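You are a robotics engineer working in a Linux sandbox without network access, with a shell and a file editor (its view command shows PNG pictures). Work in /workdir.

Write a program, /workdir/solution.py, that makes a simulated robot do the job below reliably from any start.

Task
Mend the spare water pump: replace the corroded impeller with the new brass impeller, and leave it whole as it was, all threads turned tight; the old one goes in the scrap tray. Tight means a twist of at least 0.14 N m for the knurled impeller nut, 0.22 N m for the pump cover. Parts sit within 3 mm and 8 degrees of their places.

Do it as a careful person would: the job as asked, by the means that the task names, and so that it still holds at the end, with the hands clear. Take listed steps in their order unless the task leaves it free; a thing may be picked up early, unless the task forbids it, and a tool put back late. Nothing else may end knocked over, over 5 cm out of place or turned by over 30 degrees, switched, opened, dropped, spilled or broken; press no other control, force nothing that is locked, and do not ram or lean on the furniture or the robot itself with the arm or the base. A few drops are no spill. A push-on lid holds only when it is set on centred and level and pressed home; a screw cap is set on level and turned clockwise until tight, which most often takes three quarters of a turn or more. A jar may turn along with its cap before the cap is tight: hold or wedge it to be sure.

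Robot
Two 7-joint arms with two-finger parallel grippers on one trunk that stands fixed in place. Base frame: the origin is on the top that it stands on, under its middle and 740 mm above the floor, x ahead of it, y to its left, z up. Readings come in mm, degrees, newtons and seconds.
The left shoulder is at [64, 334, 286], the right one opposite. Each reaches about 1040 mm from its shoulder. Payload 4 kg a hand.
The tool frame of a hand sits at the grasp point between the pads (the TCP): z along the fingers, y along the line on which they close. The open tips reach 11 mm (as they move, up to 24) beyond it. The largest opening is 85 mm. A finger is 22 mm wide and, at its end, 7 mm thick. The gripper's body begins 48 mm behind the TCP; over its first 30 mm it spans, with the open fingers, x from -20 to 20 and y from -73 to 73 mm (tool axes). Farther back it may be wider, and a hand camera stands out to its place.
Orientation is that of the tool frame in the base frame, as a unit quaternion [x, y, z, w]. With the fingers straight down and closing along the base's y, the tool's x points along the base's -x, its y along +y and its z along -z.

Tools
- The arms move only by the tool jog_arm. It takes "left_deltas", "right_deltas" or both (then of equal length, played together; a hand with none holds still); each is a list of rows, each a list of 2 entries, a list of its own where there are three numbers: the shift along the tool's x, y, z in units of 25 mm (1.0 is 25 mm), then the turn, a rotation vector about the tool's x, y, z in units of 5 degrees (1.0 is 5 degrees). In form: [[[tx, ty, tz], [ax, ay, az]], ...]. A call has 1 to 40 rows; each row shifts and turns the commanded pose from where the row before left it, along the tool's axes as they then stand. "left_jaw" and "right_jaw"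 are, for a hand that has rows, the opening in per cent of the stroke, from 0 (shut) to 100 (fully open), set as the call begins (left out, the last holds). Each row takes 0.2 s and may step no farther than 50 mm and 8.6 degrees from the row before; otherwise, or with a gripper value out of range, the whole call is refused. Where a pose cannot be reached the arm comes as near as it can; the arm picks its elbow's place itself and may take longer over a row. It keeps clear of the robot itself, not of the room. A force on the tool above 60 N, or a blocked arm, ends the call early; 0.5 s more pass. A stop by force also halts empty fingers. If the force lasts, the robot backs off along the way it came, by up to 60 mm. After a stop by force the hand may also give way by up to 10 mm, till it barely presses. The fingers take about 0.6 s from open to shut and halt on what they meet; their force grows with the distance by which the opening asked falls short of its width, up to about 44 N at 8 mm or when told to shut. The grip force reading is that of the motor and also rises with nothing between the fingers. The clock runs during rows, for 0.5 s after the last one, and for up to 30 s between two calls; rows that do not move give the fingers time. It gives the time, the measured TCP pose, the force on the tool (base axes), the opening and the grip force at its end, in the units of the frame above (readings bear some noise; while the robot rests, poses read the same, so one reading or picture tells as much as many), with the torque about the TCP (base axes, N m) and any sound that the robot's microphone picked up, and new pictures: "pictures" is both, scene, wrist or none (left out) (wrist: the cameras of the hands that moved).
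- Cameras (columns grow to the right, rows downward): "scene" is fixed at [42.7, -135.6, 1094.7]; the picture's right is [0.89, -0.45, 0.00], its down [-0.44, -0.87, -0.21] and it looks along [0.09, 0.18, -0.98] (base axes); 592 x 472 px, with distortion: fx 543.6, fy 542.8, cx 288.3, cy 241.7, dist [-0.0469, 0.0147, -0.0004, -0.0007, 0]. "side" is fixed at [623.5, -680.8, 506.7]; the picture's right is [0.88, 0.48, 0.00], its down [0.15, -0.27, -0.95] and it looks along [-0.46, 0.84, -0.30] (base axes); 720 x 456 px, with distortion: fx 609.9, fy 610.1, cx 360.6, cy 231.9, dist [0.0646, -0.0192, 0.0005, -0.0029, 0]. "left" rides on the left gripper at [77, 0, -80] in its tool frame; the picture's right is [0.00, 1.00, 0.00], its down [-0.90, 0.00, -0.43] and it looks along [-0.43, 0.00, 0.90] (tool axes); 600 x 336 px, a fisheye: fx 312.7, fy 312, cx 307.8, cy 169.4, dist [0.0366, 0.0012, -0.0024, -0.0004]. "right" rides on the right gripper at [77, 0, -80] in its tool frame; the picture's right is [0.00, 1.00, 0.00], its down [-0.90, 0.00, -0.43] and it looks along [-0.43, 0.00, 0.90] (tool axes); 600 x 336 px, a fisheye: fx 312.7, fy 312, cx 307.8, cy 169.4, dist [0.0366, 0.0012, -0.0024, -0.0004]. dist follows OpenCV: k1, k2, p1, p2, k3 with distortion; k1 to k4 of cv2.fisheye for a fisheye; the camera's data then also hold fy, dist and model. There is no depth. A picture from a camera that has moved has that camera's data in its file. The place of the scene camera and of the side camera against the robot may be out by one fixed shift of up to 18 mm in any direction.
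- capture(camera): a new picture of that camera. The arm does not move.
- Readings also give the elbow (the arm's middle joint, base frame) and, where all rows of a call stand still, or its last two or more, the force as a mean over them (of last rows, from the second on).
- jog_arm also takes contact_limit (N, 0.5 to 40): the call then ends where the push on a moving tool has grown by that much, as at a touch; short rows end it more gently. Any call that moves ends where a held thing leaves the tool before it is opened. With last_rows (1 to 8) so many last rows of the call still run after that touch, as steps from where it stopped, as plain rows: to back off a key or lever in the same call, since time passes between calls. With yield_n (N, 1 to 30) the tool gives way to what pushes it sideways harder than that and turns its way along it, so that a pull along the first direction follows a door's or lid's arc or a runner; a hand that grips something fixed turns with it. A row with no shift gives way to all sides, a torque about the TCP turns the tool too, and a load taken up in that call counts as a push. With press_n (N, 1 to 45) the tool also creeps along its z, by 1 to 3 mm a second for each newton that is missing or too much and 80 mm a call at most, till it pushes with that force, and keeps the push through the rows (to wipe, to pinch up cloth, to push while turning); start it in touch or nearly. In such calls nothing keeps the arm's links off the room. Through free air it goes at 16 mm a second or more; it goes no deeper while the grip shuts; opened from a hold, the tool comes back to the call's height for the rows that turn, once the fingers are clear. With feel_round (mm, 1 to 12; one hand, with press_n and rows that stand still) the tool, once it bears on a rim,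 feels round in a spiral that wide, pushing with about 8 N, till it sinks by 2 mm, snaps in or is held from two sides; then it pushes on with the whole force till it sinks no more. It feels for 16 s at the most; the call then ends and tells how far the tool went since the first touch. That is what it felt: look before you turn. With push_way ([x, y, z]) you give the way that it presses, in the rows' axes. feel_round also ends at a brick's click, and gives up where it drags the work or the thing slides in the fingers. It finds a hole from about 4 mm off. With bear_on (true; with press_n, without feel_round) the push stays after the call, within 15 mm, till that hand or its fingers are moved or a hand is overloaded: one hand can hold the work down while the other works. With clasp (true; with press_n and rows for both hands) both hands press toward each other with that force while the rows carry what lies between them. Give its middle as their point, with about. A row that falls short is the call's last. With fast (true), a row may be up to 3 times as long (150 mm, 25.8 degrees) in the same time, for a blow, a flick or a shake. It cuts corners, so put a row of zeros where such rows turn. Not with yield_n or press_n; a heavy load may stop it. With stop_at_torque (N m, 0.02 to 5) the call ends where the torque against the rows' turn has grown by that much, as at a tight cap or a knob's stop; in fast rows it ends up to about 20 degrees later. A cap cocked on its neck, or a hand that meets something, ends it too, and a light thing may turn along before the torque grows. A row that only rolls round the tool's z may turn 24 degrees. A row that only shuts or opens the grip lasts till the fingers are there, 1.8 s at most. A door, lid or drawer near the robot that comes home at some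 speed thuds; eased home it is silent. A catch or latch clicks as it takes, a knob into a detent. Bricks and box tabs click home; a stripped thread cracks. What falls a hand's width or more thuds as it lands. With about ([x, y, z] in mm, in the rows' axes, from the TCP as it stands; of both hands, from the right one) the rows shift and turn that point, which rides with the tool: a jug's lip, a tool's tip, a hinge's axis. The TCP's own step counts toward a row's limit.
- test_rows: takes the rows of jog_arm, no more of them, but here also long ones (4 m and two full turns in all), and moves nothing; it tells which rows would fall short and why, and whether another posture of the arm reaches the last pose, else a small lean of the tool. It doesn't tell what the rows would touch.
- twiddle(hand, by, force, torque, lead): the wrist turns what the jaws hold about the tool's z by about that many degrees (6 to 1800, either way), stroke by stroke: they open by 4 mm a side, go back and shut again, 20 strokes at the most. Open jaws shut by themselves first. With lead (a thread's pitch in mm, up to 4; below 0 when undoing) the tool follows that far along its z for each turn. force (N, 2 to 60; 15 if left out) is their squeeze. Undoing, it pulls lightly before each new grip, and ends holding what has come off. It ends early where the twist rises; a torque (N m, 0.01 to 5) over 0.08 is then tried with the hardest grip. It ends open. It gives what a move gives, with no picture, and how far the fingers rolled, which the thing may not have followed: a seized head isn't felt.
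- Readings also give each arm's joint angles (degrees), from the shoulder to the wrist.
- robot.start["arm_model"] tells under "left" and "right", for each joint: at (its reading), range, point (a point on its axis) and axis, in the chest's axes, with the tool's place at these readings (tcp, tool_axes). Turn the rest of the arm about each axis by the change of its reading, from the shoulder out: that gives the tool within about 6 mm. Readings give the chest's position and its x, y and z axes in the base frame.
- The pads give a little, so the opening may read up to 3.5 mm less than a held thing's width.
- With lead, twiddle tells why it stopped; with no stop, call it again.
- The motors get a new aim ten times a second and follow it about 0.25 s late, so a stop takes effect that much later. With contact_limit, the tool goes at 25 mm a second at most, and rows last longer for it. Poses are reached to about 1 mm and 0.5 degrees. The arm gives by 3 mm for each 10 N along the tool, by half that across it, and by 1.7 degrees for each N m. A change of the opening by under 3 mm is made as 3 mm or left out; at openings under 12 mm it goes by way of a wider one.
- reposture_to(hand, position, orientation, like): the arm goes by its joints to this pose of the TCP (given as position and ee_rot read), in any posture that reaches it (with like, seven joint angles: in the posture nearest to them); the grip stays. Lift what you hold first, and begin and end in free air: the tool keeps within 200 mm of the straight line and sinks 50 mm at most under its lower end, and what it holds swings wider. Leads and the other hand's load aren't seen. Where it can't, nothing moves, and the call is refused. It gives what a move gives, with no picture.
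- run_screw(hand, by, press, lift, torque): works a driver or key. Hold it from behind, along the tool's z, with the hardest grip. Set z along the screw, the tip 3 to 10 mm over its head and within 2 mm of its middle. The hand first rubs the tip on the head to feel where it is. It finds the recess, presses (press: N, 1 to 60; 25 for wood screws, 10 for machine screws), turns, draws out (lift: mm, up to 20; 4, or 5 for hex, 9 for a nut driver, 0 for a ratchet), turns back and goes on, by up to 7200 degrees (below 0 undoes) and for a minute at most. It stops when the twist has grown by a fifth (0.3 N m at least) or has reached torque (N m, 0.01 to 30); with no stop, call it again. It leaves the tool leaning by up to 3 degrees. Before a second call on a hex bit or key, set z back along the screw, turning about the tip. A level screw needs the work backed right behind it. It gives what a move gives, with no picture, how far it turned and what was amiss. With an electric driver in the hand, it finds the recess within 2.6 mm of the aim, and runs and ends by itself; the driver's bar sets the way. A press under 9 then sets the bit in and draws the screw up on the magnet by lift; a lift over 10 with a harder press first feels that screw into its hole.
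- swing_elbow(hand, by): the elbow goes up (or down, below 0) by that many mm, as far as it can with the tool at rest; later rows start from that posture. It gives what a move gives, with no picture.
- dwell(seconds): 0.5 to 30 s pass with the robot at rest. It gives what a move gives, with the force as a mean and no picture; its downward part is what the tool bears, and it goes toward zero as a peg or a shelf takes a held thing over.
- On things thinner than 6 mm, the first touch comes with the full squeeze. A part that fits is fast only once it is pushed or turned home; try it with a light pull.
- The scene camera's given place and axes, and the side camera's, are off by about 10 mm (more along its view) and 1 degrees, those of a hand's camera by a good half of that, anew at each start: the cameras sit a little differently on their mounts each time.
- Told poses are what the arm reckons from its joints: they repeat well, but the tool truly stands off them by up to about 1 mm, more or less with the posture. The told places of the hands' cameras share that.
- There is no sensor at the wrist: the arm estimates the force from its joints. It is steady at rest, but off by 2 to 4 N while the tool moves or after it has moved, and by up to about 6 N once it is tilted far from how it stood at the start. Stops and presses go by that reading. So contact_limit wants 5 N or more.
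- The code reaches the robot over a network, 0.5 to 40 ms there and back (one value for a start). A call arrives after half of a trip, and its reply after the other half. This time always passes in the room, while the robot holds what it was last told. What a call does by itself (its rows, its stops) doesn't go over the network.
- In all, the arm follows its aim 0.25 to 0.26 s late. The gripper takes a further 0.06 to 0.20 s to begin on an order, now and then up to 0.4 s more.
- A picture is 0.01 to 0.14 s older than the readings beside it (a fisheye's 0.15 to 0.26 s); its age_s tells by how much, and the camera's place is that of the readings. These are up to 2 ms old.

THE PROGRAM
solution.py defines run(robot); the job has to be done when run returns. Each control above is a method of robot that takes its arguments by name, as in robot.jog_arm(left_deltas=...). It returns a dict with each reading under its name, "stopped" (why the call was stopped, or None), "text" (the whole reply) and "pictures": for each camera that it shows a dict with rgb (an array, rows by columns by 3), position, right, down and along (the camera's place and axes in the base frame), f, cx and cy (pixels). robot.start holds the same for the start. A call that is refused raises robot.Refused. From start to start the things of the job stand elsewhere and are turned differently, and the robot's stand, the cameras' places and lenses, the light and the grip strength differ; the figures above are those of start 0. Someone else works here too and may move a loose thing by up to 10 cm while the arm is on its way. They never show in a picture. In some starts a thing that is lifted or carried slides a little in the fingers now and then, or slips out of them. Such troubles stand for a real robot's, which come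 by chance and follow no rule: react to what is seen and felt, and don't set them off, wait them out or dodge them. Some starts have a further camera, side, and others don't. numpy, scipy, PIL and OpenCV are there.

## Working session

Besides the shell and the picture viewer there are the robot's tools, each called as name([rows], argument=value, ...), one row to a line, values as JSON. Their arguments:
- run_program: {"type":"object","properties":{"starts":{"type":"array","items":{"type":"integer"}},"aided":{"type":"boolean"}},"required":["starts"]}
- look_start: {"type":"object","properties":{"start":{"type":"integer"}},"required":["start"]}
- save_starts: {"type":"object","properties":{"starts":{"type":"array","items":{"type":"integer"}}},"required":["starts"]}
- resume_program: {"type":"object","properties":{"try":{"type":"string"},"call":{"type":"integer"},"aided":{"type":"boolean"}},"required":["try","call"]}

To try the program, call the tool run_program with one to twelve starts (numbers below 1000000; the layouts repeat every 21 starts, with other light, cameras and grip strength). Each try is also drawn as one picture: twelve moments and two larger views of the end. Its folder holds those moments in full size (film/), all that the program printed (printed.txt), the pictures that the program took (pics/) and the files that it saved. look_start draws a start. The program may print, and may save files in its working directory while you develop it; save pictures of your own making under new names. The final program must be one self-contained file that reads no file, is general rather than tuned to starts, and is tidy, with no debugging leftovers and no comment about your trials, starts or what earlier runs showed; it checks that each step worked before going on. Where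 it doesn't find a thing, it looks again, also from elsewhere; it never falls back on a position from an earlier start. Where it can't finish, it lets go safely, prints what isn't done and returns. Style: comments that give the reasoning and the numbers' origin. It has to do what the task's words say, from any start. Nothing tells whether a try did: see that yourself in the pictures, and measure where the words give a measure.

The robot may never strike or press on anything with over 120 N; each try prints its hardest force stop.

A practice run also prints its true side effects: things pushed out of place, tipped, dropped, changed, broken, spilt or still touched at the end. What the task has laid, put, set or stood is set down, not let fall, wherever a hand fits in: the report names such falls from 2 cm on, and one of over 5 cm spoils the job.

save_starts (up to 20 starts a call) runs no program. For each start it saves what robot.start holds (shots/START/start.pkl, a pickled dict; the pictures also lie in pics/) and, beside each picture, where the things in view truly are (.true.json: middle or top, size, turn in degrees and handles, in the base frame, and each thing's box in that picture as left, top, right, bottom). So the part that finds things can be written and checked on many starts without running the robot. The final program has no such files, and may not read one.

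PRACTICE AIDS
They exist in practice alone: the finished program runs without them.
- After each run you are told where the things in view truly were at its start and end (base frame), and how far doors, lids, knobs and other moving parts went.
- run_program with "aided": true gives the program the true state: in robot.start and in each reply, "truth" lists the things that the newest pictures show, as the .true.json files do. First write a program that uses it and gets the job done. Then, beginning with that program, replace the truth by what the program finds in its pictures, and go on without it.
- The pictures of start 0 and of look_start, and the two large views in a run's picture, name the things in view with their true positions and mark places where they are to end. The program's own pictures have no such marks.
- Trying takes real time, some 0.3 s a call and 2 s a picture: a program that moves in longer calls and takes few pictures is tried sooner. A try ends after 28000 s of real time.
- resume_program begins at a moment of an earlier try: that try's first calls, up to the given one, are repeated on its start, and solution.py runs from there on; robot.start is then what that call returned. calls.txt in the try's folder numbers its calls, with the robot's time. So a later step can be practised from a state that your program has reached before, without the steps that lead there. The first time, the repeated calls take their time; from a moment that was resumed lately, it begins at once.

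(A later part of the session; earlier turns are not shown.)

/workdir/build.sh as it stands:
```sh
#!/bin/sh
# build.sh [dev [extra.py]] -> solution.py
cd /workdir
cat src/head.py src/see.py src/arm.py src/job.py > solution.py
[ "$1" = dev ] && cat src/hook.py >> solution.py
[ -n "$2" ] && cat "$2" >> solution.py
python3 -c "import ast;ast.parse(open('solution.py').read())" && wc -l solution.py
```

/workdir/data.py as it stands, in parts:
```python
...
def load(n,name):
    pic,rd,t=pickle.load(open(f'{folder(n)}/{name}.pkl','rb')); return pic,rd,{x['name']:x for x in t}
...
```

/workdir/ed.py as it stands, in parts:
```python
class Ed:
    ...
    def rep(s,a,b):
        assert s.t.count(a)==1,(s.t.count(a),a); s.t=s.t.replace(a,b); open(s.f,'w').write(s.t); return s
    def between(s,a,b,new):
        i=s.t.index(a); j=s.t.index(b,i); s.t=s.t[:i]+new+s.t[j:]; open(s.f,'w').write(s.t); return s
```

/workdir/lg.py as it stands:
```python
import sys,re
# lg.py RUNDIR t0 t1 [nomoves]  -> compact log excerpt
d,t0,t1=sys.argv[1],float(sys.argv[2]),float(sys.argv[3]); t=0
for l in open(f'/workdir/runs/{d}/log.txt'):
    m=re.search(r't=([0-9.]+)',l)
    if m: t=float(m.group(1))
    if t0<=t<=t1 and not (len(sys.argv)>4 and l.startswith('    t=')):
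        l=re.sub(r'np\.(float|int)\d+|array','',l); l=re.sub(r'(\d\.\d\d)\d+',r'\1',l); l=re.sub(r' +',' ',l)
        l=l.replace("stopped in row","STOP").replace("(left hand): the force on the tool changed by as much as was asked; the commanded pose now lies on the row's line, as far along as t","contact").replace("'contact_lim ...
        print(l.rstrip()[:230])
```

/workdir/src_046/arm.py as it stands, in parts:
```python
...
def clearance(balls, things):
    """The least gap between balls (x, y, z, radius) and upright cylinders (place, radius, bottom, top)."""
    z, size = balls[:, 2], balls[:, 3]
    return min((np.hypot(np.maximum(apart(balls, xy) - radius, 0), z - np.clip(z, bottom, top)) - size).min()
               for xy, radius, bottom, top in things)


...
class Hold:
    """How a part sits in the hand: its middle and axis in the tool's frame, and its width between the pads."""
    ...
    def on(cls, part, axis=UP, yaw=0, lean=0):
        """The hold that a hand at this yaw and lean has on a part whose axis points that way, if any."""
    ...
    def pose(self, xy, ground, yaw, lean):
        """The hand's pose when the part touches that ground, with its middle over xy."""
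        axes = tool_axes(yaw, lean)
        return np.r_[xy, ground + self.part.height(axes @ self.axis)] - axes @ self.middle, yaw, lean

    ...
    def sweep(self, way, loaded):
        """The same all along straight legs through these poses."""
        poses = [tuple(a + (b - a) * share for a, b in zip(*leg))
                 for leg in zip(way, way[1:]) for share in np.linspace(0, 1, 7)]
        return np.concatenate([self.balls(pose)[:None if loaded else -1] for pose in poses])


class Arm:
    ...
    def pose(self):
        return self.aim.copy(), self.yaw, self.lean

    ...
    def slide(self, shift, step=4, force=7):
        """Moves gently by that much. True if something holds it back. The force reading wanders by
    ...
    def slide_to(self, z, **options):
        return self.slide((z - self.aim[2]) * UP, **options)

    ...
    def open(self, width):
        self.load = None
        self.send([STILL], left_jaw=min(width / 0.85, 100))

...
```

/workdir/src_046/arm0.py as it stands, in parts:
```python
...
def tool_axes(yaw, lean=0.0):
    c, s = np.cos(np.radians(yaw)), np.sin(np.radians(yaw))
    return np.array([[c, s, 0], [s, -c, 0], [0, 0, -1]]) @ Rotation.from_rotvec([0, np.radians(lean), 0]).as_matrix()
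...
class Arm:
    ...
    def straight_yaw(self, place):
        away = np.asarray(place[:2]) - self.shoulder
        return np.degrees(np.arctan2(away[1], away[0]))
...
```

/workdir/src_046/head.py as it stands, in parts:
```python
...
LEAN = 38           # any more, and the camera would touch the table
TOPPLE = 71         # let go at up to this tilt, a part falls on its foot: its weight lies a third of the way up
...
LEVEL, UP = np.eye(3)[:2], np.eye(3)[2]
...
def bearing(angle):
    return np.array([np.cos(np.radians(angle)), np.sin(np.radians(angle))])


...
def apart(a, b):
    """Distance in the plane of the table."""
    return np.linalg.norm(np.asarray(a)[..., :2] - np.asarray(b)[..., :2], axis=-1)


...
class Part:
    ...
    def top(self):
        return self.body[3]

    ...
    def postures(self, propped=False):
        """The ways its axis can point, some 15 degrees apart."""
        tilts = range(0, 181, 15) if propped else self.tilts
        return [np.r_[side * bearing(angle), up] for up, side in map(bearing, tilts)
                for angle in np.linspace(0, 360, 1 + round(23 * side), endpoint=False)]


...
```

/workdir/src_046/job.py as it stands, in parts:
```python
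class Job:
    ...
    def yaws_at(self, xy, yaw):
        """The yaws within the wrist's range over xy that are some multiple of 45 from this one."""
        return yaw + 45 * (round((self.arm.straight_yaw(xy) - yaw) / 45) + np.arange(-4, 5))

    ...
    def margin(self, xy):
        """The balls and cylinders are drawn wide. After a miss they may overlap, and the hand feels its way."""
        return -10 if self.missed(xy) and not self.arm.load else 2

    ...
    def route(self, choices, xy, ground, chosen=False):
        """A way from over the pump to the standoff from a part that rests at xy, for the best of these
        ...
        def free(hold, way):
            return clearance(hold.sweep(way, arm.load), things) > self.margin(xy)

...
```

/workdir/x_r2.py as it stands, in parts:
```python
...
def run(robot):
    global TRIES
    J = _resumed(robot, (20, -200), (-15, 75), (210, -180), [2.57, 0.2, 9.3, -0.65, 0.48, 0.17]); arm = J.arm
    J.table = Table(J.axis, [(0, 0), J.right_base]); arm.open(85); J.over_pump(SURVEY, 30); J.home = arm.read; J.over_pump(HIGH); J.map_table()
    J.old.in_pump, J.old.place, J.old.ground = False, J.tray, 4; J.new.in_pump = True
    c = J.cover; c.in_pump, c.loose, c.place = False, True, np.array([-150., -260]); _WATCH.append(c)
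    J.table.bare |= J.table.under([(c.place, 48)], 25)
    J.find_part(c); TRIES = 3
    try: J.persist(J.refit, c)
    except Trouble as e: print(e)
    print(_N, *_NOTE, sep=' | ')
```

View /workdir/v/m.png

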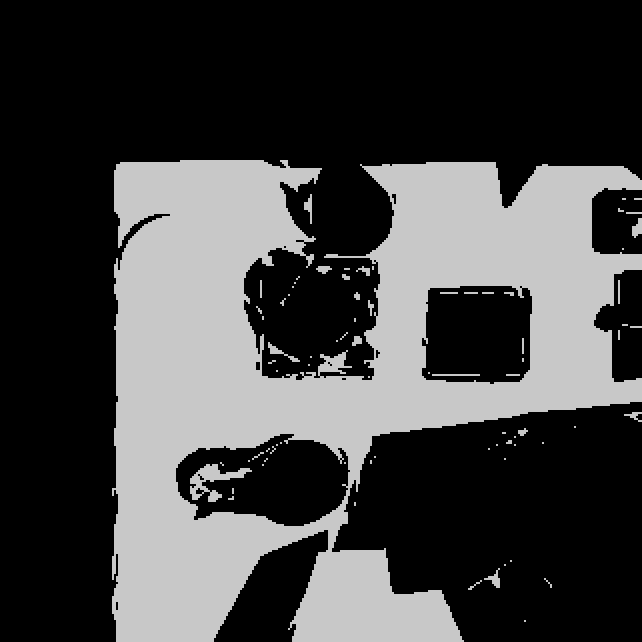

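View /workdir/runs/046_start1003/film.png

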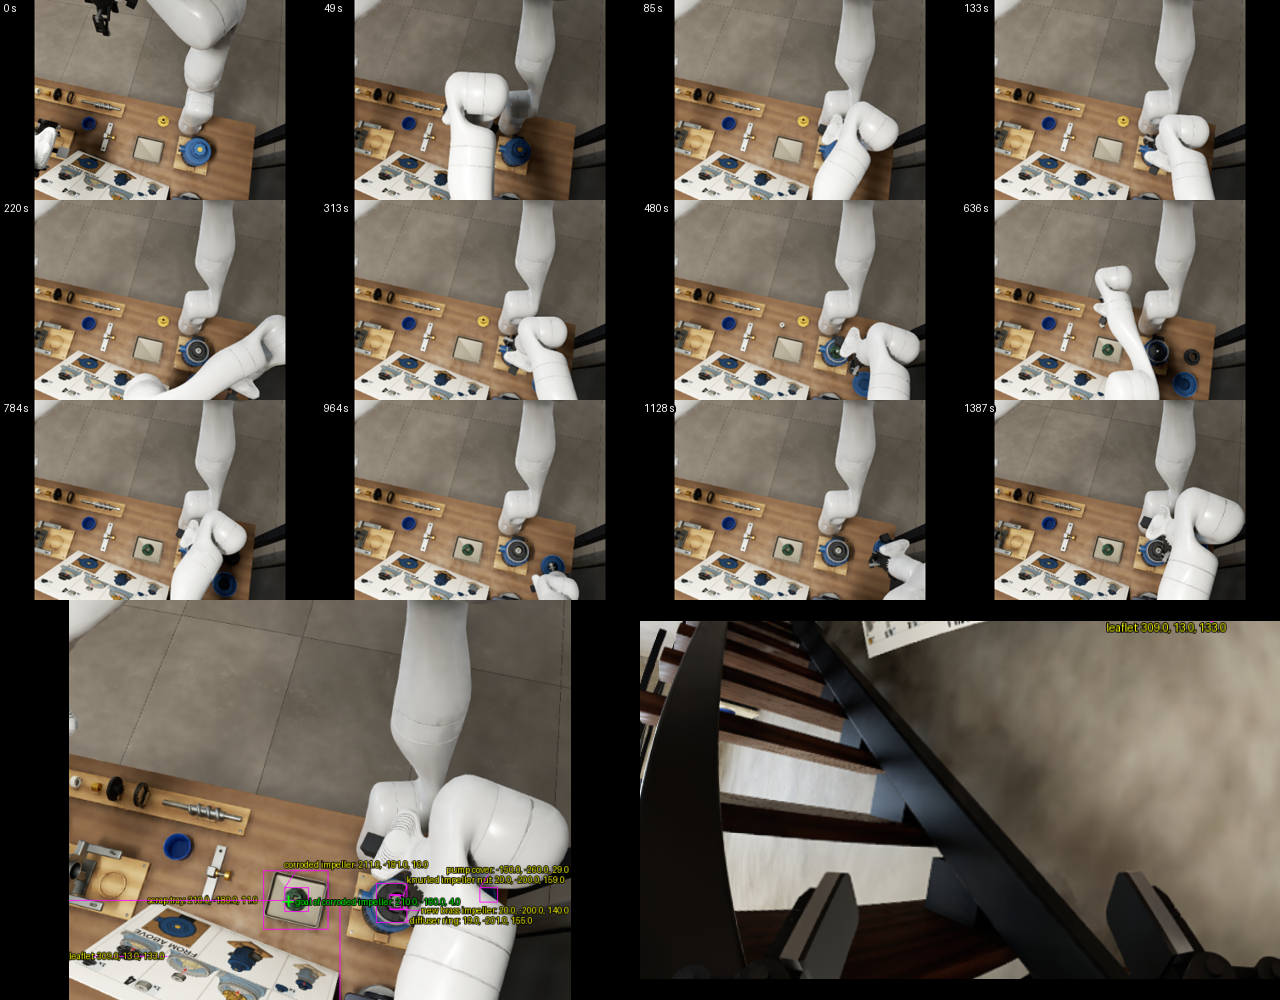

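```bash
cd /workdir && cat > t48.py <<'E'
import pickle, re, collections
f = open('runs/050_start1003/calls.pkl','rb'); pickle.load(f)
out=[]
while True:
    try: n,k,r = pickle.load(f)
    except EOFError: break
    if n=='test_rows' and not isinstance(r,str): out.append((len(k['left_deltas']), r['text']))
print(len(out))
c = collections.Counter(re.sub(r'-?\d+\.?\d*','N',t)[:400] for _,t in out)
for t,n in c.most_common(14): print(n,t,'\n')
for i in (20,25,30,35): print(out[i])
E
python3 t48.py
```

```text
761
106 left hand would fall short: row N, N, N (row N: the arm would meet the robot's body; short by N mm and N degrees; another posture of the arm reaches the last pose) 

95 every row is in reach 

59 left hand would fall short: row N, N, N, N (row N: the arm would meet the robot's body; short by N mm and N degrees; another posture of the arm reaches the last pose) 

36 left hand would fall short: row N, N, N, N, N, N (row N: the arm would meet the robot's body; short by N mm and N degrees; another posture of the arm reaches the last pose) 

33 left hand would fall short: row N, N, N (row N: the arm would meet the robot's body; short by N mm and N degrees; no clear posture reaches the last pose from here; it does with the tool turned by [N, N, N] degrees about the base axes) 

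26 left hand would fall short: row N, N, N, N (row N: the arm would meet the robot's body; short by N mm and N degrees; no clear posture reaches the last pose from here; it does with the tool turned by [N, N, N] degrees about the base axes) 

25 left hand would fall short: row N, N, N, N, N, N, N (row N: the arm would meet the robot's body; short by N mm and N degrees; another posture of the arm reaches the last pose) 

25 left hand would fall short: row N, N, N, N, N (row N: the arm would meet the robot's body; short by N mm and N degrees; another posture of the arm reaches the last pose) 

21 left hand would fall short: row N, N, N, N, N, N, N, N, N (row N: the arm would meet the other arm; short by N mm and N degrees; no clear posture reaches the last pose from here; it does with the tool turned by [N, N, N] degrees about the base axes) 

17 left hand would fall short: row N, N, N, N (row N: the arm would meet the other arm; short by N mm and N degrees; no clear posture reaches the last pose from here; it does with the tool turned by [N, N, N] degrees about the base axes) 

16 left hand would fall short: row N (row N: the arm would meet the robot's body; short by N mm and N degrees; another posture of the arm reaches the last pose) 

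16 left hand would fall short: row N, N, N, N, N, N, N, N, N, N (row N: the arm would meet the other arm; short by N mm and N degrees; no clear posture reaches the last pose from here; it does with the tool turned by [N, N, N] degrees about the base axes) 

15 left hand would fall short: row N, N, N, N, N, N, N, N (row N: the arm would meet the other arm; short by N mm and N degrees; no clear posture reaches the last pose from here; it does with the tool turned by [N, N, N] degrees about the base axes) 

14 left hand would fall short: row N, N (row N: the arm would meet the robot's body; short by N mm and N degrees; another posture of the arm reaches the last pose) 

(18, "left hand would fall short: row 12, 13, 14, 15, 16, 17 (row 12: the arm would meet the robot's body; short by 3.0 mm and 3.0 degrees; another posture of the arm reaches the last pose)")
(14, 'left hand would fall short: row 5, 6, 7, 8, 9, 10, 11, 12, 13, 14 (row 5: the arm would meet the other arm; short by 4.0 mm and 3.0 degrees; no clear posture reaches the last pose from here; it does with the tool turned by [-12.0, 0.0, -8.0] degrees about the base axes)')
(10, 'left hand would fall short: row 5, 6, 7, 8, 9, 10 (row 5: the arm would meet the other arm; short by 41.0 mm and 19.0 degrees; no clear posture reaches the last pose from here; it does with the tool turned by [-29.0, 8.0, 0.0] degrees about the base axes)')
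(7, "left hand would fall short: row 5, 6, 7 (row 5: the arm would meet the robot's body; short by 76.0 mm and 12.0 degrees; another posture of the arm reaches the last pose)")
```

```bash
cd /workdir && cat runs/049_start1003/printed.txt; grep -v "^    t=\|TRUE" runs/049_start1003/log.txt | cut -c1-220 | awk '/ROUTE/ && /None/ {n++; if (n%6) next} {print}' | head -90
```

```text
Trying another way: the arm did not get where it was sent (out of reach).
Looking again: the pump cover slipped from the fingers.
3 tries with the pump cover have failed
{'reach': 82, 'look': 17} | t=1266 thud
    LOOK 1
    LOOK 2
    LOOK 3
    LOOK 4
> find_part:pump cover t=1225
    LOOK 5
    LOOK 6
    PART None [-159.4 -260.6] g0 tilt 180 yaw 0 False true (array([-159., -260.,   29.]), 7.0, 180)  cpu 1.9
> refit:pump cover t=1236
>> pick:pump cover t=1236
    ROUTE [-159.4 -260.6] slant 142 (142, 4, 4, (array([-152.6, -189.4,  124.5]), np.float64(45.0), 38)) tests {'ok': 1}
>>> spot:pump cover t=1241
    LOOK 7
    FIT 0.89 (array([-159.4, -260.6]), array([ 0.,  0., -1.]), 0)
    PART True [-159.4 -260.6] g0 tilt 180 yaw 0 False true (array([-159., -260.,   29.]), 7.0, 180)  cpu 0.1
>> lay_aside:pump cover t=1248
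    ROUTE [-150. -140.] slant 142 (142, 4, 5, (array([-194.9,  -94.5,  134. ]), np.float64(0.0), -16)) tests {'ok': 1}
    REACH left hand out of reach, approached as far as the arm can: row 8 (row 8: the arm would meet the robot's body; short by 5.0 mm and 3.0 degrees)
    !! lay_aside Blocked('the arm did not get where it was sent (out of reach)')
    !! refit Blocked('the arm did not get where it was sent (out of reach)')
> refit:pump cover t=1262
>> lay_aside:pump cover t=1262
    ROUTE [-140. -270.] slant 142 None tests {'body': 1}
    ROUTE [-180.   90.] slant 142 None tests {}
    ROUTE [-160. -120.] slant 142 (142, 4, 4, (array([-114.5, -104.6,  144.4]), np.float64(-90.0), 0)) tests {'ok': 1}
    !! lay_aside Slip('the pump cover slipped from the fingers')
    !! refit Slip('the pump cover slipped from the fingers')
> recover:pump cover t=1268
    LOOK 8
    LOOK 9
    LOOK 10
>> find_part:pump cover t=1275
    LOOK 11
    LOOK 12
    LOOK 13
    LOOK 14
    LOOK 15
    PART None [ 124.9 -176.2] g0 tilt 126 yaw -72 False true (array([ 123., -175.,   34.]), 34.0, 136)  cpu 10.3
    PART None [ 124.9 -176.2] g0 tilt 126 yaw -72 False true (array([ 123., -175.,   34.]), 34.0, 136)  cpu 15.5
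> refit:pump cover t=1320
>> pick:pump cover t=1320
    ROUTE [ 124.9 -176.2] slant -146 (146, 4, 4, (array([ 152.4, -113.8,  132. ]), np.float64(-72.00000000000001), -20)) tests {'ok': 1}
>>> spot:pump cover t=1326
    LOOK 16
    FIT 0.55 (array([ 122.7, -178.4]), array([ 0.3, -0.8, -0.6]), 0)
    FIT 0.57 (array([ 124.9, -180.6]), array([ 0.2, -0.8, -0.6]), 0)
    PART True [ 124.9 -180.6] g0 tilt 126 yaw -75 False true (array([ 123., -175.,   34.]), 34.0, 136)  cpu 0.1
>> lay_aside:pump cover t=1333
    ROUTE [-140. -150.] slant 146 None tests {}
    ROUTE [-160. -230.] slant 146 None tests {'joint': 1, 'arm': 1, 'body': 1}
    ROUTE [-120. -120.] slant 146 None tests {'body': 1}
    ROUTE [ 260. -320.] slant 146 (146, 4, 5, (array([ 213.6, -309.4,  145.4]), np.float64(59.999999999999986), 0)) tests {'ok': 1}
>>> spot:pump cover t=1352
    LOOK 17
    FIT 0.74 (array([ 257.8, -322.2]), array([ 0.,  0., -1.]), 0)
    PART True [ 257.8 -322.2] g0 tilt 180 yaw 60 False true (array([ 259., -323.,   29.]), 173.0, 180)  cpu 0.1
    = refit False
```

View /workdir/start0/pics/000_side.png

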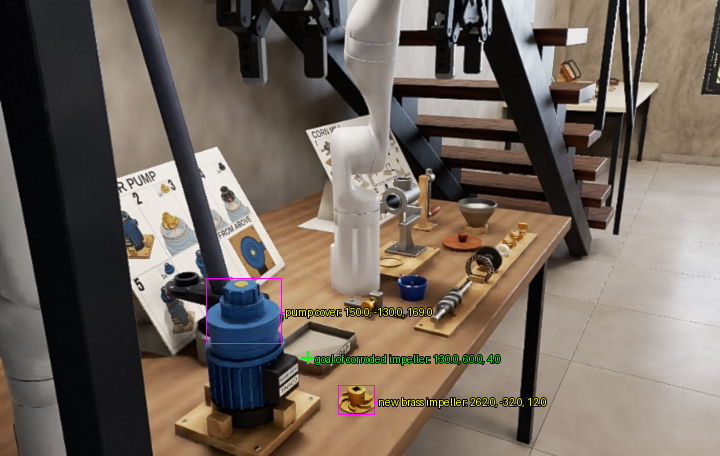

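```bash
cd /workdir && cat ed.py && cat > e1.py <<'E'
from ed import Ed
h = Ed('head')
h.rep('''TRIES = 12 ''', '''PULL = 14           # N: lifts a loose part, though the cover weighs 3.4 and the reading may be off by 4
TRIES = 12 ''')
h.rep('''        return [np.r_[side * bearing(angle), up] for up, side in map(bearing, tilts)
                for angle in np.linspace(0, 360, 1 + round(23 * side), endpoint=False)]
''', '''        return [np.r_[side * bearing(angle), up] for up, side in map(bearing, tilts)
                for angle in np.linspace(0, 360, 1 + round(23 * side), endpoint=False)]

    def settled(self, axis):
        """How its axis comes to rest from there."""
        return max(self.postures(), key=axis.dot)
''')
a = Ed('arm')
a.rep('''        return [lean, 0] if lean else [0]
''', '''        return list(dict.fromkeys([lean, round(lean / 2), 0]))
''')
a.rep('''    def balls(self, pose):''', '''    def next_take(self, yaw, lean):
        """The hold and lean for taking the part again. If it is still tipped, the hand leans toward its top;
        4 more than it will have to, for the part rolls a little."""
        if abs(self.slant + lean) <= TOPPLE:
            return self, 0
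        axis, lean = self.part.settled(tool_axes(yaw, lean) @ self.axis), np.copysign(LEAN + 4, self.slant)
        return Hold.on(self.part, axis, yaw, np.clip(lean, -LEAN, LEAN)), lean

    def balls(self, pose):''')
j = Ed('job')
j.rep('''    def yaws_at(self, xy, yaw):
        """The yaws within the wrist's range over xy that are some multiple of 45 from this one."""
        return yaw + 45 * (round((self.arm.straight_yaw(xy) - yaw) / 45) + np.arange(-4, 5))
''', '''    def yaws_at(self, xy, yaw, step=45):
        """The yaws within the wrist's range over xy that are some steps from this one."""
        return yaw + step * round((self.arm.straight_yaw(xy) - yaw) / step) + np.arange(-180, 181, step)
''')
j.rep('''            # A part that is still tipped after this is next taken with a lean toward its top.
            tipped = abs(hold.slant + lean) > TOPPLE
            again = hold.pose(xy, ground, yaw, np.copysign(LEAN, hold.slant) * tipped if chosen else lean)
            gap = clearance(hold.sweep([low, rest, again], arm.load), things)
            wrists, cameras = np.stack([hold.balls(rest), hold.balls(again)], axis=1)[-3:-1]
''', '''            later, later_lean = hold.next_take(yaw, lean) if chosen else (hold, lean)
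            again = later.pose(xy, ground, yaw, later_lean)
            gap = clearance(np.r_[hold.sweep([low, rest], arm.load), later.balls(again)[:-1]], things)
            wrists, cameras = np.stack([hold.balls(rest), later.balls(again)], axis=1)[-3:-1]
''')
j.rep('''        choices = [(hold, yaw, lean) for yaw in self.yaws_at(xy, arm.yaw)]
''', '''        step = 45 if hold.straight else 15  # with a lean, only few yaws may be in reach
        choices = [(hold, yaw, lean) for yaw in self.yaws_at(xy, arm.yaw, step)]
''')
j.rep('''            part.axis = max(part.postures(), key=lambda axis: axis @ arm.axes @ hold.axis)
''', '''            part.axis = part.settled(arm.axes @ hold.axis)
''')
j.rep('''        if arm.slide(20 * UP):''', '''        if arm.slide(20 * UP, force=PULL):''')
j.rep('''        if arm.slide_to(hold.carry - 12, step=5):''', '''        if arm.slide_to(hold.carry - 12, step=5, force=PULL):''')
j.rep('''                if not arm.slide(8 * UP, step=2):''', '''                if not arm.slide(10 * UP, step=2, force=PULL):''')
E
python3 e1.py && sed -i 's/TRIES = 3/TRIES = 6/' x_r2.py && ./build.sh dev x_r2.py
```

```text
class Ed:
    def __init__(s,f): s.f='/workdir/src/'+f+'.py'; s.t=open(s.f).read()
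    def rep(s,a,b):
        assert s.t.count(a)==1,(s.t.count(a),a); s.t=s.t.replace(a,b); open(s.f,'w').write(s.t); return s
    def between(s,a,b,new):
        i=s.t.index(a); j=s.t.index(b,i); s.t=s.t[:i]+new+s.t[j:]; open(s.f,'w').write(s.t); return s
1748 solution.py
```

resume_program(try="046_start1003", call=1923, aided=true)

```text
start 1003: the program ran to its end; ended at 1643 s after 763 calls; force stops 0; side effects: none; picture: runs/051_start1003/film.png
truly, at the start (base frame, mm): new brass impeller middle [174.0, -321.0, 12.0], turned -37.0 degrees; pump cover middle [20.0, -200.0, 169.0], turned 0.0 degrees; scrap tray top [210.0, -180.0, 4.0], turned -90.0 degrees; leaflet middle [309.0, 13.0, 133.0], turned -7.0 degrees; yoke middle [386.0, -195.0, 19.0], turned 0.0 degrees; small enamel cup middle [490.0, -230.0, 17.0], turned 0.0 degrees; feed auger middle [465.0, -324.0, 24.0], turned 0.0 degrees; grinding ring middle [608.0, -327.0, 37.0], turned 0.0 degrees; scrap tray middle [210.0, -180.0, 11.0], turned 0.0 degrees
truly, at the end (base frame, mm): diffuser ring middle [18.0, -200.0, 155.0], turned 0.0 degrees; knurled impeller nut middle [20.0, -200.0, 159.0], turned 97.0 degrees; pump cover middle [20.0, -200.0, 169.0], turned 60.0 degrees; corroded impeller middle [214.0, -180.0, 16.0], turned 0.0 degrees; scrap tray top [220.0, -178.0, 4.0], turned -92.0 degrees; scrap tray middle [220.0, -178.0, 11.0], turned -2.0 degrees; leaflet middle [309.0, 13.0, 133.0], turned -7.0 degrees; yoke middle [386.0, -195.0, 19.0], turned 0.0 degrees
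Looking again: the pump cover slipped from the fingers.
Looking again: the pump cover slipped from the fingers.
Looking again: the pump cover slipped from the fingers.
The pump cover is tight: 0.65 N m.
{'reach': 488, 'look': 36} | t=1307 thud | t=1440 WRONG spot:pump cove
```

```bash
cd /workdir; grep -v "^    t=\|TRUE\|LOOK" runs/051_start1003/log.txt | cut -c1-220 | awk '/ROUTE/ && /None/ {n++; if (n%12) next} {print}' | head -120
```

```text
> find_part:pump cover t=1225
    PART None [-159.4 -260.6] g0 tilt 180 yaw 0 False true (array([-159., -260.,   29.]), 7.0, 180)  cpu 1.9
> refit:pump cover t=1237
>> pick:pump cover t=1237
    ROUTE [-159.4 -260.6] slant 142 (142, 4, 4, (array([-152.6, -189.4,  124.5]), np.float64(45.0), 38)) tests {'ok': 1}
>>> spot:pump cover t=1241
    FIT 0.87 (array([-159.4, -260.6]), array([ 0.,  0., -1.]), 0)
    PART True [-159.4 -260.6] g0 tilt 180 yaw 0 False true (array([-159., -260.,   29.]), 7.0, 180)  cpu 0.1
>> lay_aside:pump cover t=1248
    ROUTE [ 300. -300.] slant 142 None tests {'joint': 2}
    ROUTE [-180.   90.] slant 142 None tests {}
    ROUTE [-150. -140.] slant 142 (142, 4, 4, (array([-104.5, -124.6,  144.4]), np.float64(-90.0), 0)) tests {'ok': 1}
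    !! lay_aside Slip('the pump cover slipped from the fingers')
    !! refit Slip('the pump cover slipped from the fingers')
> recover:pump cover t=1257
>> find_part:pump cover t=1266
    PART None [-155.1 -250.8] g0 tilt 180 yaw 0 False true (array([-155., -249.,   29.]), 9.0, 180)  cpu 1.8
    PART None [-155.1 -250.8] g0 tilt 180 yaw 0 False true (array([-155., -249.,   29.]), 9.0, 180)  cpu 7.0
> refit:pump cover t=1287
>> pick:pump cover t=1287
    ROUTE [-155.1 -250.8] slant 142 (142, 4, 4, (array([-148.3, -179.7,  124.5]), np.float64(45.0), 38)) tests {'ok': 1}
>>> spot:pump cover t=1291
    FIT 0.88 (array([-155.1, -250.8]), array([ 0.,  0., -1.]), 0)
    PART True [-155.1 -250.8] g0 tilt 180 yaw 0 False true (array([-155., -249.,   29.]), 9.0, 180)  cpu 0.1
>> lay_aside:pump cover t=1298
    ROUTE [-160.  120.] slant 142 None tests {'body': 1}
    ROUTE [-150. -180.] slant 142 (142, 4, 4, (array([-113.9, -138.8,  140.5]), np.float64(-75.0), -8)) tests {'ok': 1}
    !! lay_aside Slip('the pump cover slipped from the fingers')
    !! refit Slip('the pump cover slipped from the fingers')
> recover:pump cover t=1309
>> find_part:pump cover t=1316
    PART None [ 129.2 -248.6] g0 tilt 126 yaw 132 False true (array([ 130., -247.,   32.]), -131.0, 124)  cpu 14.7
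    PART None [ 129.2 -248.6] g0 tilt 126 yaw 132 False true (array([ 130., -247.,   32.]), -131.0, 124)  cpu 19.6
> refit:pump cover t=1378
>> pick:pump cover t=1378
    ROUTE [ 129.2 -248.6] slant 146 (-146, 4, 5, (array([ 197.1, -256. ,  132. ]), np.float64(-48.0), 20)) tests {'joint': 1, 'ok': 1}
>>> spot:pump cover t=1384
    FIT 0.78 (array([ 129.2, -248.6]), array([-0.5,  0.7, -0.6]), 0)
    FIT 0.78 (array([ 129.2, -248.6]), array([-0.5,  0.7, -0.6]), 0)
    PART True [ 129.2 -248.6] g0 tilt 126 yaw 126 False true (array([ 130., -247.,   32.]), -131.0, 124)  cpu 0.1
>> lay_aside:pump cover t=1391
    ROUTE [-140. -160.] slant -146 None tests {'arm': 1}
    ROUTE [ -80. -340.] slant -146 None tests {'arm': 1}
    ROUTE [ 180. -310.] slant -146 None tests {'body': 3, 'arm': 7}
    ROUTE [-170. -230.] slant -146 (-146, 4, 4, (array([-113.8, -229.9,  140.8]), np.float64(-54.0), 10)) tests {'body': 4, 'ok': 1, 'arm': 1}
    !! lay_aside Slip('the pump cover slipped from the fingers')
    !! refit Slip('the pump cover slipped from the fingers')
> recover:pump cover t=1407
>> find_part:pump cover t=1415
    PART None [ 133.5 -136.2] g0 tilt 126 yaw -90 False true (array([ 131., -136.,   32.]), -71.0, 125)  cpu 3.8
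    PART None [ 133.5 -136.2] g0 tilt 126 yaw -90 False true (array([ 131., -136.,   32.]), -71.0, 125)  cpu 8.7
> refit:pump cover t=1435
>> pick:pump cover t=1435
    ROUTE [ 133.5 -136.2] slant -146 (-146, 4, 4, (array([ 88. , -85.4, 132. ]), np.float64(89.99999999999999), 20)) tests {'ok': 1}
>>> spot:pump cover t=1439
    FIT 0.67 (array([ 140. , -131.9]), array([ 0.7, -0.5, -0.6]), 0)
    FIT 0.78 (array([ 140. , -134.1]), array([ 0.6, -0.5, -0.6]), 0)
    PART True [ 140.  -134.1] g0 tilt 126 yaw -42 False true (array([ 131., -136.,   32.]), -71.0, 125) WRONG cpu 0.1
    ROUTE [ 140.  -134.1] slant -146 (146, 4, 4, (array([132.6, -66.2, 132. ]), np.float64(-42.000000000000014), -20)) tests {'ok': 1}
>>> spot:pump cover t=1447
    FIT 0.68 (array([ 131.4, -136.2]), array([-0. , -0.8, -0.6]), 0)
    FIT 0.78 (array([ 133.5, -136.2]), array([-0. , -0.8, -0.6]), 0)
    PART True [ 133.5 -136.2] g0 tilt 126 yaw -90 False true (array([ 131., -136.,   32.]), -71.0, 125)  cpu 0.1
    ROUTE [ 133.5 -136.2] slant -146 (146, 4, 4, (array([179. , -85.4, 132. ]), np.float64(-90.00000000000001), -20)) tests {'ok': 1}
>>> spot:pump cover t=1455
    FIT 0.70 (array([ 131.4, -136.2]), array([-0. , -0.8, -0.6]), 0)
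    FIT 0.72 (array([ 131.4, -136.2]), array([-0. , -0.8, -0.6]), 0)
    PART True [ 131.4 -136.2] g0 tilt 126 yaw -93 False true (array([ 131., -136.,   32.]), -71.0, 125)  cpu 0.1
>> lay_aside:pump cover t=1462
    ROUTE [-160. -120.] slant 146 None tests {'body': 4}
    ROUTE [-170. -330.] slant 146 None tests {}
    ROUTE [ 260. -320.] slant 146 (146, 4, 5, (array([ 203.9, -322.8,  140.8]), np.float64(56.999999999999986), -10)) tests {'ok': 1}
>>> spot:pump cover t=1480
    FIT 0.55 (array([ 281.6, -328.6]), array([ 0.3,  0.8, -0.6]), 0)
    FIT 0.78 (array([ 281.6, -326.5]), array([ 0.2,  0.8, -0.6]), 0)
    PART True [ 281.6 -326.5] g0 tilt 126 yaw 78 False true (array([ 282., -327.,   33.]), 36.0, 126)  cpu 0.1
    = refit False
> refit:pump cover t=1488
>> pick:pump cover t=1488
    ROUTE [ 281.6 -326.5] slant -88 (88, 54.7, 5, (array([ 294.4, -266.2,   94.7]), np.float64(78.0), 38)) tests {'ok': 1}
>>> spot:pump cover t=1494
    FIT 0.52 (array([ 281.6, -328.6]), array([ 0.3,  0.8, -0.6]), 0)
    FIT 0.58 (array([ 279.4, -328.6]), array([ 0.2,  0.8, -0.6]), 0)
    PART True [ 279.4 -328.6] g0 tilt 126 yaw 78 False true (array([ 282., -327.,   33.]), 36.0, 126)  cpu 0.1
>> lay_aside:pump cover t=1501
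    ROUTE [ 280. -320.] slant 88 (88, 54.7, 6, (array([ 284.8, -316.9,  129.7]), np.float64(-147.0), -38)) tests {'joint': 5, 'ok': 1}
>>> spot:pump cover t=1518
    FIT 0.84 (array([ 271.4, -328.6]), array([0., 0., 1.]), 0)
    PART True [ 271. -328.] g0 tilt 0 yaw -147 False true (array([ 272., -326.,   29.]), 63.0, 0)  cpu 0.1
    = refit False
> refit:pump cover t=1529
>> pick:pump cover t=1529
    ROUTE [ 271. -328.] slant 0 (0, 54.7, 5, (array([ 271. , -328. ,  121.5]), np.float64(78.0), 0)) tests {'ok': 1}
>>> spot:pump cover t=1534
    FIT 0.80 (array([ 273.2, -328. ]), array([0., 0., 1.]), 0)
    PART True [ 271.5 -326.9] g0 tilt 0 yaw -147 False true (array([ 272., -326.,   29.]), 63.0, 0)  cpu 0.1
>> seat:pump cover t=1541
    = seat True
>> screw_on:pump cover t=1554
    = screw_on True
>> stands_home:pump cover t=1633
    = stands_home True
    = refit True
```

```bash
cd /workdir && python3 lg.py 051_start1003 1241 1258 | cut -c1-330 | grep -v ROUTE; echo ......; python3 lg.py 051_start1003 1293 1310 | cut -c1-330 | grep -v ROUTE; echo ......; python3 lg.py 051_start1003 1386 1408 | cut -c1-330 | grep -v ROUTE; echo .....;  python3 lg.py 051_start1003 1457 1481 | cut -c1-330 | grep -v ROUTE
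```

```text
>>> spot:pump cover t=1241
 t=1241.6 n=1 p=[-152.2 -189.6 124.2] d=[ 0.4 -0.2 -0.3] yaw=45 lean=38 F=[-0.3, -0.3, -1.5] Tz=0.02 w=17.6 g=0.1
 TRUE (([-159., -260., 29.]), 7.0, 180)
 LOOK 7
 FIT 0.87 (([-159.4, -260.6]), ([ 0., 0., -1.]), 0)
 PART True [-159.4 -260.6] g0 tilt 180 yaw 0 False true (([-159., -260., 29.]), 7.0, 180) cpu 0.1
 t=1242.4 n=1 p=[-152.2 -189.6 124.3] d=[ 0.4 -0.2 -0.2] yaw=45 lean=38 F=[-0.5, -0.2, -1.5] Tz=0.04 w=17.6 g=0.0
 TRUE (([-159., -260., 29.]), 7.0, 180)
 t=1246.7 n=19 {cl: 7} p=[-183.4 -221.8 69.2] d=[ 0.8 -0.8 1.8] yaw=45 lean=38 F=[-1.1, 1.6, 1.5] Tz=0.1 w=17.6 g=0.1 J=[84, 48, -31, 109, -16, -5, -128] E=569.9
 TRUE (([-159., -260., 29.]), 8.0, 180)
 t=1247.9 n=1 {jaw: 0} p=[-184.2 -220.9 68.8] d=[0. 0.1 1.4] yaw=45 lean=38 F=[-2.2, 1.1, 2.2] Tz=0.06 w=5.9 g=28.9
 TRUE (([-158., -259., 29.]), 9.0, 178)
>> lay_aside:pump cover t=1248
 t=1252.4 n=18 p=[-148.2 -185.2 133.8] d=[-168.2 14.8 -124.1] yaw=45 F=[-2.0, -0.4, -3.1] Tz=-0.08 w=0.0 g=24.2 J=[76, 37, -35, 116, -17, 0, -128] E=623.1 STOP 5 (left hand): the held thing left the tool; the commanded pose is now
 TRUE (([-155., -249., 29.]), 9.0, 180)
 !! lay_aside Slip('the pump cover slipped from the fingers')
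 !! refit Slip('the pump cover slipped from the fingers')
 t=1253.3 n=1 {jaw: 16.47} p=[-148.2 -185.4 134.1] d=[ 0. -0.2 0.3] yaw=45 F=[-2.9, 0.0, -2.2] Tz=0.08 w=14.1 g=0.0
 TRUE (([-155., -249., 29.]), 9.0, 180)
 t=1257.1 n=15 p=[ 20.4 -199.2 258.1] d=[0.4 0.8 0.2] yaw=45 F=[-1.1, 1.1, -0.3] Tz=-0.02 w=14.1 g=0.1 J=[86, 33, -14, 71, 8, 77, -145] E=639.1
 TRUE (([-155., -249., 29.]), 9.0, 180)
> recover:pump cover t=1257
 t=1257.8 n=1 p=[ 19.8 -199.6 240. ] d=[-0.2 0.4 0. ] yaw=45 F=[-1.5, 1.5, -0.4] Tz=0.03 w=14.1 g=0.0
 TRUE (([-155., -249., 29.]), 9.0, 180)
......
 t=1297.3 n=19 {cl: 7} p=[-180.1 -210.6 69.5] d=[-0.2 0.6 2.1] yaw=45 lean=38 F=[-0.5, 3.2, 2.0] Tz=0.26 w=18.0 g=0.1 J=[82, 48, -33, 111, -22, -8, -121] E=569.0
 TRUE (([-155., -248., 29.]), 10.0, 179)
 t=1298.4 n=1 {jaw: 0} p=[-180.2 -210.6 69.2] d=[-0.3 0.6 1.8] yaw=45 lean=38 F=[-2.1, 1.0, 1.1] Tz=0.24 w=5.9 g=29.1
 TRUE (([-154., -249., 29.]), 10.0, 179)
>> lay_aside:pump cover t=1298
 t=1304.7 n=17 p=[ 20.6 -199.5 258.7] d=[0.6 0.5 0.8] yaw=45 F=[-2.1, 1.2, -3.5] Tz=-0.01 w=5.9 g=29.4 J=[88, 33, -11, 71, 6, 77, -144] E=640.1
 TRUE (([ 65., -219., 222.]), 3.0, 142)
 t=1306.6 n=17 p=[ -18.2 -181.8 257.8] d=[ 95.7 -43. 117.3] yaw=-75 lean=-8 F=[-1.4, 1.5, -1.0] Tz=0.05 w=0.0 g=22.9 J=[76, 36, -43, 75, 27, 78, -87] E=627.9 STOP 6 (left hand): the held thing left the tool; the commanded pose is 
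 TRUE (([ 126., -248., 33.]), -131.0, 127)
 !! lay_aside Slip('the pump cover slipped from the fingers')
 !! refit Slip('the pump cover slipped from the fingers')
 t=1307.7 n=1 {jaw: 16.47} p=[ -18.4 -181.7 257.9] d=[-0.2 0.1 0.1] yaw=-32 lean=-8 F=[-1.3, 1.6, -0.8] Tz=0.05 w=14.1 g=0.2
 TRUE (([ 130., -247., 32.]), -131.0, 124)
 t=1309.0 n=4 p=[ 20.2 -199.5 258.1] d=[0.2 0.5 0.2] yaw=-15 F=[-2.0, 2.1, -1.2] Tz=-0.03 w=14.1 g=0.0
 TRUE (([ 130., -247., 32.]), -131.0, 124)
> recover:pump cover t=1309
 t=1309.8 n=1 p=[ 19.7 -200.3 240.3] d=[-0.3 -0.3 0.3] yaw=-15 F=[-2.5, 1.6, -0.2] Tz=0.06 w=14.1 g=0.2
 TRUE (([ 130., -247., 32.]), -131.0, 124)
......
 t=1386.0 n=1 p=[ 195.7 -263. 133. ] d=[-0.2 0. 1. ] yaw=-54 lean=20 F=[-1.3, 0.9, -0.4] Tz=-0.08 w=18.0 g=0.0
 TRUE (([ 130., -247., 32.]), -131.0, 124)
 t=1390.3 n=19 {cl: 7} p=[ 181.8 -243.3 64.6] d=[ 0.5 -0.3 0.8] yaw=-54 lean=20 F=[-2.3, 0.7, 0.5] Tz=-0.08 w=18.0 g=0.0 J=[66, 69, -28, 41, 17, 91, -30] E=438.9
 TRUE (([ 130., -247., 32.]), -131.0, 124)
 t=1391.3 n=1 {jaw: 0} p=[ 182.2 -243.2 64.5] d=[ 0.9 -0.2 0.7] yaw=-54 lean=20 F=[-1.4, 0.8, 0.6] Tz=-0.07 w=3.5 g=26.3
 TRUE (([ 129., -243., 32.]), -137.0, 125)
>> lay_aside:pump cover t=1391
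 t=1403.7 n=18 p=[ 129.6 -129.5 143.9] d=[ 109.6 70.5 -115. ] yaw=-15 F=[-0.8, 0.6, -1.0] Tz=-0.15 w=0.0 g=22.9 J=[59, 47, -31, 77, 11, 77, -41] E=576.9 STOP 8 (left hand): the held thing left the tool; the commanded pose is now t
 TRUE (([ 123., -137., 33.]), -89.0, 126)
 !! lay_aside Slip('the pump cover slipped from the fingers')
 !! refit Slip('the pump cover slipped from the fingers')
 t=1404.8 n=1 {jaw: 16.47} p=[ 129.7 -129.4 143.7] d=[ 0.1 0.1 -0.2] yaw=-48 F=[-1.3, 0.4, -1.5] Tz=-0.16 w=14.1 g=0.1
 TRUE (([ 131., -136., 32.]), -71.0, 125)
 t=1407.3 n=10 p=[ 19.7 -200. 258.5] d=[-0.3 0. -0.4] yaw=-15 F=[-0.8, 1.2, -0.6] Tz=-0.05 w=14.1 g=0.0 J=[83, 34, -21, 70, 12, 78, -88] E=635.0
 TRUE (([ 131., -136., 32.]), -71.0, 125)
> recover:pump cover t=1407
.....
 t=1460.5 n=19 {cl: 7} p=[ 178.3 -112.8 64. ] d=[ 0.1 -0.2 0.2] yaw=-93 lean=-20 F=[-1.2, 2.3, -0.7] Tz=0.31 w=17.6 g=0.0 J=[53, 35, -22, 122, 39, 8, -15] E=630.9
 TRUE (([ 131., -136., 32.]), -70.0, 125)
 t=1461.7 n=1 {jaw: 0} p=[ 178.4 -112.5 63.5] d=[ 0.2 0.1 -0.3] yaw=-93 lean=-20 F=[-1.5, 2.2, -1.0] Tz=0.3 w=5.5 g=29.0
 TRUE (([ 133., -137., 33.]), -65.0, 125)
>> lay_aside:pump cover t=1462
 t=1466.7 n=4 p=[178.9 -81.2 141.4] d=[-0.1 0.8 0. ] yaw=-90 lean=-20 F=[-0.6, 0.8, -3.9] Tz=0.03 w=5.5 g=28.5
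 TRUE (([ 135., -109., 111.]), -62.0, 125)
 t=1471.3 n=20 p=[ 203.8 -323.3 141.1] d=[-0.1 -0.5 0.3] yaw=57 lean=-10 F=[-1.8, 1.6, -2.7] Tz=-0.19 w=5.5 g=28.6 J=[82, 69, 7, 19, 0, 99, -136] E=436.1
 TRUE (([ 254., -329., 106.]), 81.0, 135)
 t=1474.6 n=14 {cl: 7} p=[ 210.6 -312.4 87.5] d=[-0.2 -0.1 0.1] yaw=57 lean=-10 F=[-1.8, 0.8, -1.3] Tz=0.06 w=5.5 g=28.7 J=[82, 67, 7, 33, 0, 87, -135] E=446.9
 TRUE (([ 261., -318., 52.]), 81.0, 135)
 t=1477.0 n=10 {cl: 7} p=[ 209.9 -313. 62.8] d=[-0.9 -0.7 13.4] yaw=57 lean=-10 F=[-2.4, 0.8, -2.3] Tz=-0.03 w=5.5 g=28.3 J=[82, 68, 7, 35, 0, 84, -136] E=440.1 STOP 10 contact
 TRUE (([ 262., -318., 33.]), 86.0, 127)
 t=1478.3 n=4 {cl: 7} p=[ 210.4 -313.9 61.6] d=[-0.4 -1.6 12.2] yaw=57 lean=-10 F=[-2.0, 1.7, -2.0] Tz=-0.04 w=5.3 g=28.3 STOP 4 contacth
 TRUE (([ 263., -318., 33.]), 88.0, 126)
 t=1479.2 n=1 {jaw: 21.17} p=[ 210.2 -312.9 62.4] d=[-0.6 -0.6 0.8] yaw=57 lean=-10 F=[-2.9, 0.3, -0.5] Tz=-0.04 w=18.0 g=0.1
 TRUE (([ 264., -318., 33.]), 85.0, 125)
 t=1480.2 n=2 p=[ 203.5 -323. 140.4] d=[-0.4 -0.2 -0.4] yaw=57 lean=-10 F=[-1.6, 1.2, -1.2] Tz=-0.09 w=18.0 g=0.1
 TRUE (([ 274., -324., 33.]), 51.0, 126)
>>> spot:pump cover t=1480
 t=1480.9 n=1 p=[ 203.5 -323.1 141.2] d=[-0.4 -0.3 0.4] yaw=57 lean=-10 F=[-1.3, 1.0, -0.1] Tz=-0.14 w=18.0 g=0.1
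 TRUE (([ 282., -327., 33.]), 36.0, 126)
 LOOK 33
 FIT 0.55 (([ 281.6, -328.6]), ([ 0.3, 0.8, -0.6]), 0)
 FIT 0.78 (([ 281.6, -326.5]), ([ 0.2, 0.8, -0.6]), 0)
 PART True [ 281.6 -326.5] g0 tilt 126 yaw 78 False true (([ 282., -327., 33.]), 36.0, 126) cpu 0.1
```

```bash
cd /workdir && cat > e2.py <<'E'
from ed import Ed
a = Ed('arm')
a.rep('''    @property
    def slant(self):''', '''    @property
    def overhang(self):
        """How far the part stands out to the side of the upright hand."""
        return np.hypot(*self.middle[:2]) + self.part.radius

    @property
    def slant(self):''')
j = Ed('job')
j.between('''    def bend(self, goal):''', '''    def route(self''', '''    def crossing(self, hold, goal):
        """The places to go by from over the pump to a goal, so as to keep wide of the right arm's base. It is 60
        in radius, and the hand itself gets by at 130 in some postures only."""
        def wide(xy, by):
            return base + (xy - base) * max(by / apart(xy, base), 1)

        base, gap = self.right_base, max(135, 60 + hold.overhang)
        hub = wide(self.axis, gap)
        way = goal[:2] - hub
        share = (base - hub) @ way / (way @ way + 1e-9)
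        nearest = hub + share * way
        bend = [np.r_[wide(nearest, gap + 20), goal[2]]] if 0 < share < 1 and apart(nearest, base) < gap else []
        return [np.r_[hub, hold.carry], *bend]

''')
j.rep('''        def free(hold, way):
            return clearance(hold.sweep(way, arm.load), things) > self.margin(xy)
''', '''        def free(hold, way):  # a part that is fetched comes back this way; it needs no more room than it starts with
            needed = min(self.margin(xy), clearance(hold.balls(way[-1]), things) - 1)
            return (clearance(hold.sweep(way, arm.load), things) > self.margin(xy)
                    and clearance(hold.sweep(way[-2:], True), things) > needed)
''')
j.rep('''                hub, top = np.r_[self.axis, hold.carry], max(hold.carry, low[0][2])
''', '''                top = max(hold.carry, low[0][2])
''')
j.rep('''                way = [(place, start, 0) for place in (hub, *self.bend(places[0]))]
''', '''                way = [(place, start, 0) for place in self.crossing(hold, places[0])]
''')
j.rep('''                back = self.way[::-1] or [(hub, arm.yaw, 0)]
''', '''                back = self.way[::-1] or [(way[0][0], arm.yaw, 0)]
''')
E
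python3 e2.py && ./build.sh dev x_r2.py; grep -n "straighten" src/job.py
```

```text
1760 solution.py
45:    def straighten(self):
89:                self.straighten()
101:            self.straighten()
```

resume_program(try="046_start1003", call=1923, aided=true)

```text
start 1003: the program ran to its end; ended at 1810 s after 808 calls; force stops 0; side effects: none; picture: runs/052_start1003/film.png
truly, at the start (base frame, mm): new brass impeller middle [174.0, -321.0, 12.0], turned -37.0 degrees; pump cover middle [20.0, -200.0, 169.0], turned 0.0 degrees; scrap tray top [210.0, -180.0, 4.0], turned -90.0 degrees; leaflet middle [309.0, 13.0, 133.0], turned -7.0 degrees; yoke middle [386.0, -195.0, 19.0], turned 0.0 degrees; small enamel cup middle [490.0, -230.0, 17.0], turned 0.0 degrees; feed auger middle [465.0, -324.0, 24.0], turned 0.0 degrees; grinding ring middle [608.0, -327.0, 37.0], turned 0.0 degrees; scrap tray middle [210.0, -180.0, 11.0], turned 0.0 degrees
truly, at the end (base frame, mm): new brass impeller middle [20.0, -200.0, 140.0], turned 1.0 degrees; diffuser ring middle [19.0, -201.0, 155.0], turned 1.0 degrees; knurled impeller nut middle [20.0, -200.0, 159.0], turned 97.0 degrees; pump cover middle [-135.0, -109.0, 32.0], turned -34.0 degrees; corroded impeller middle [211.0, -181.0, 16.0], turned 1.0 degrees; scrap tray top [210.0, -180.0, 4.0], turned -90.0 degrees; scrap tray middle [210.0, -180.0, 11.0], turned 0.0 degrees; leaflet middle [309.0, 13.0, 133.0], turned -7.0 degrees; yoke middle [386.0, -195.0, 19.0], turned 0.0 degrees
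the pump cover is nowhere to be seen
{'reach': 482, 'look': 70}
```

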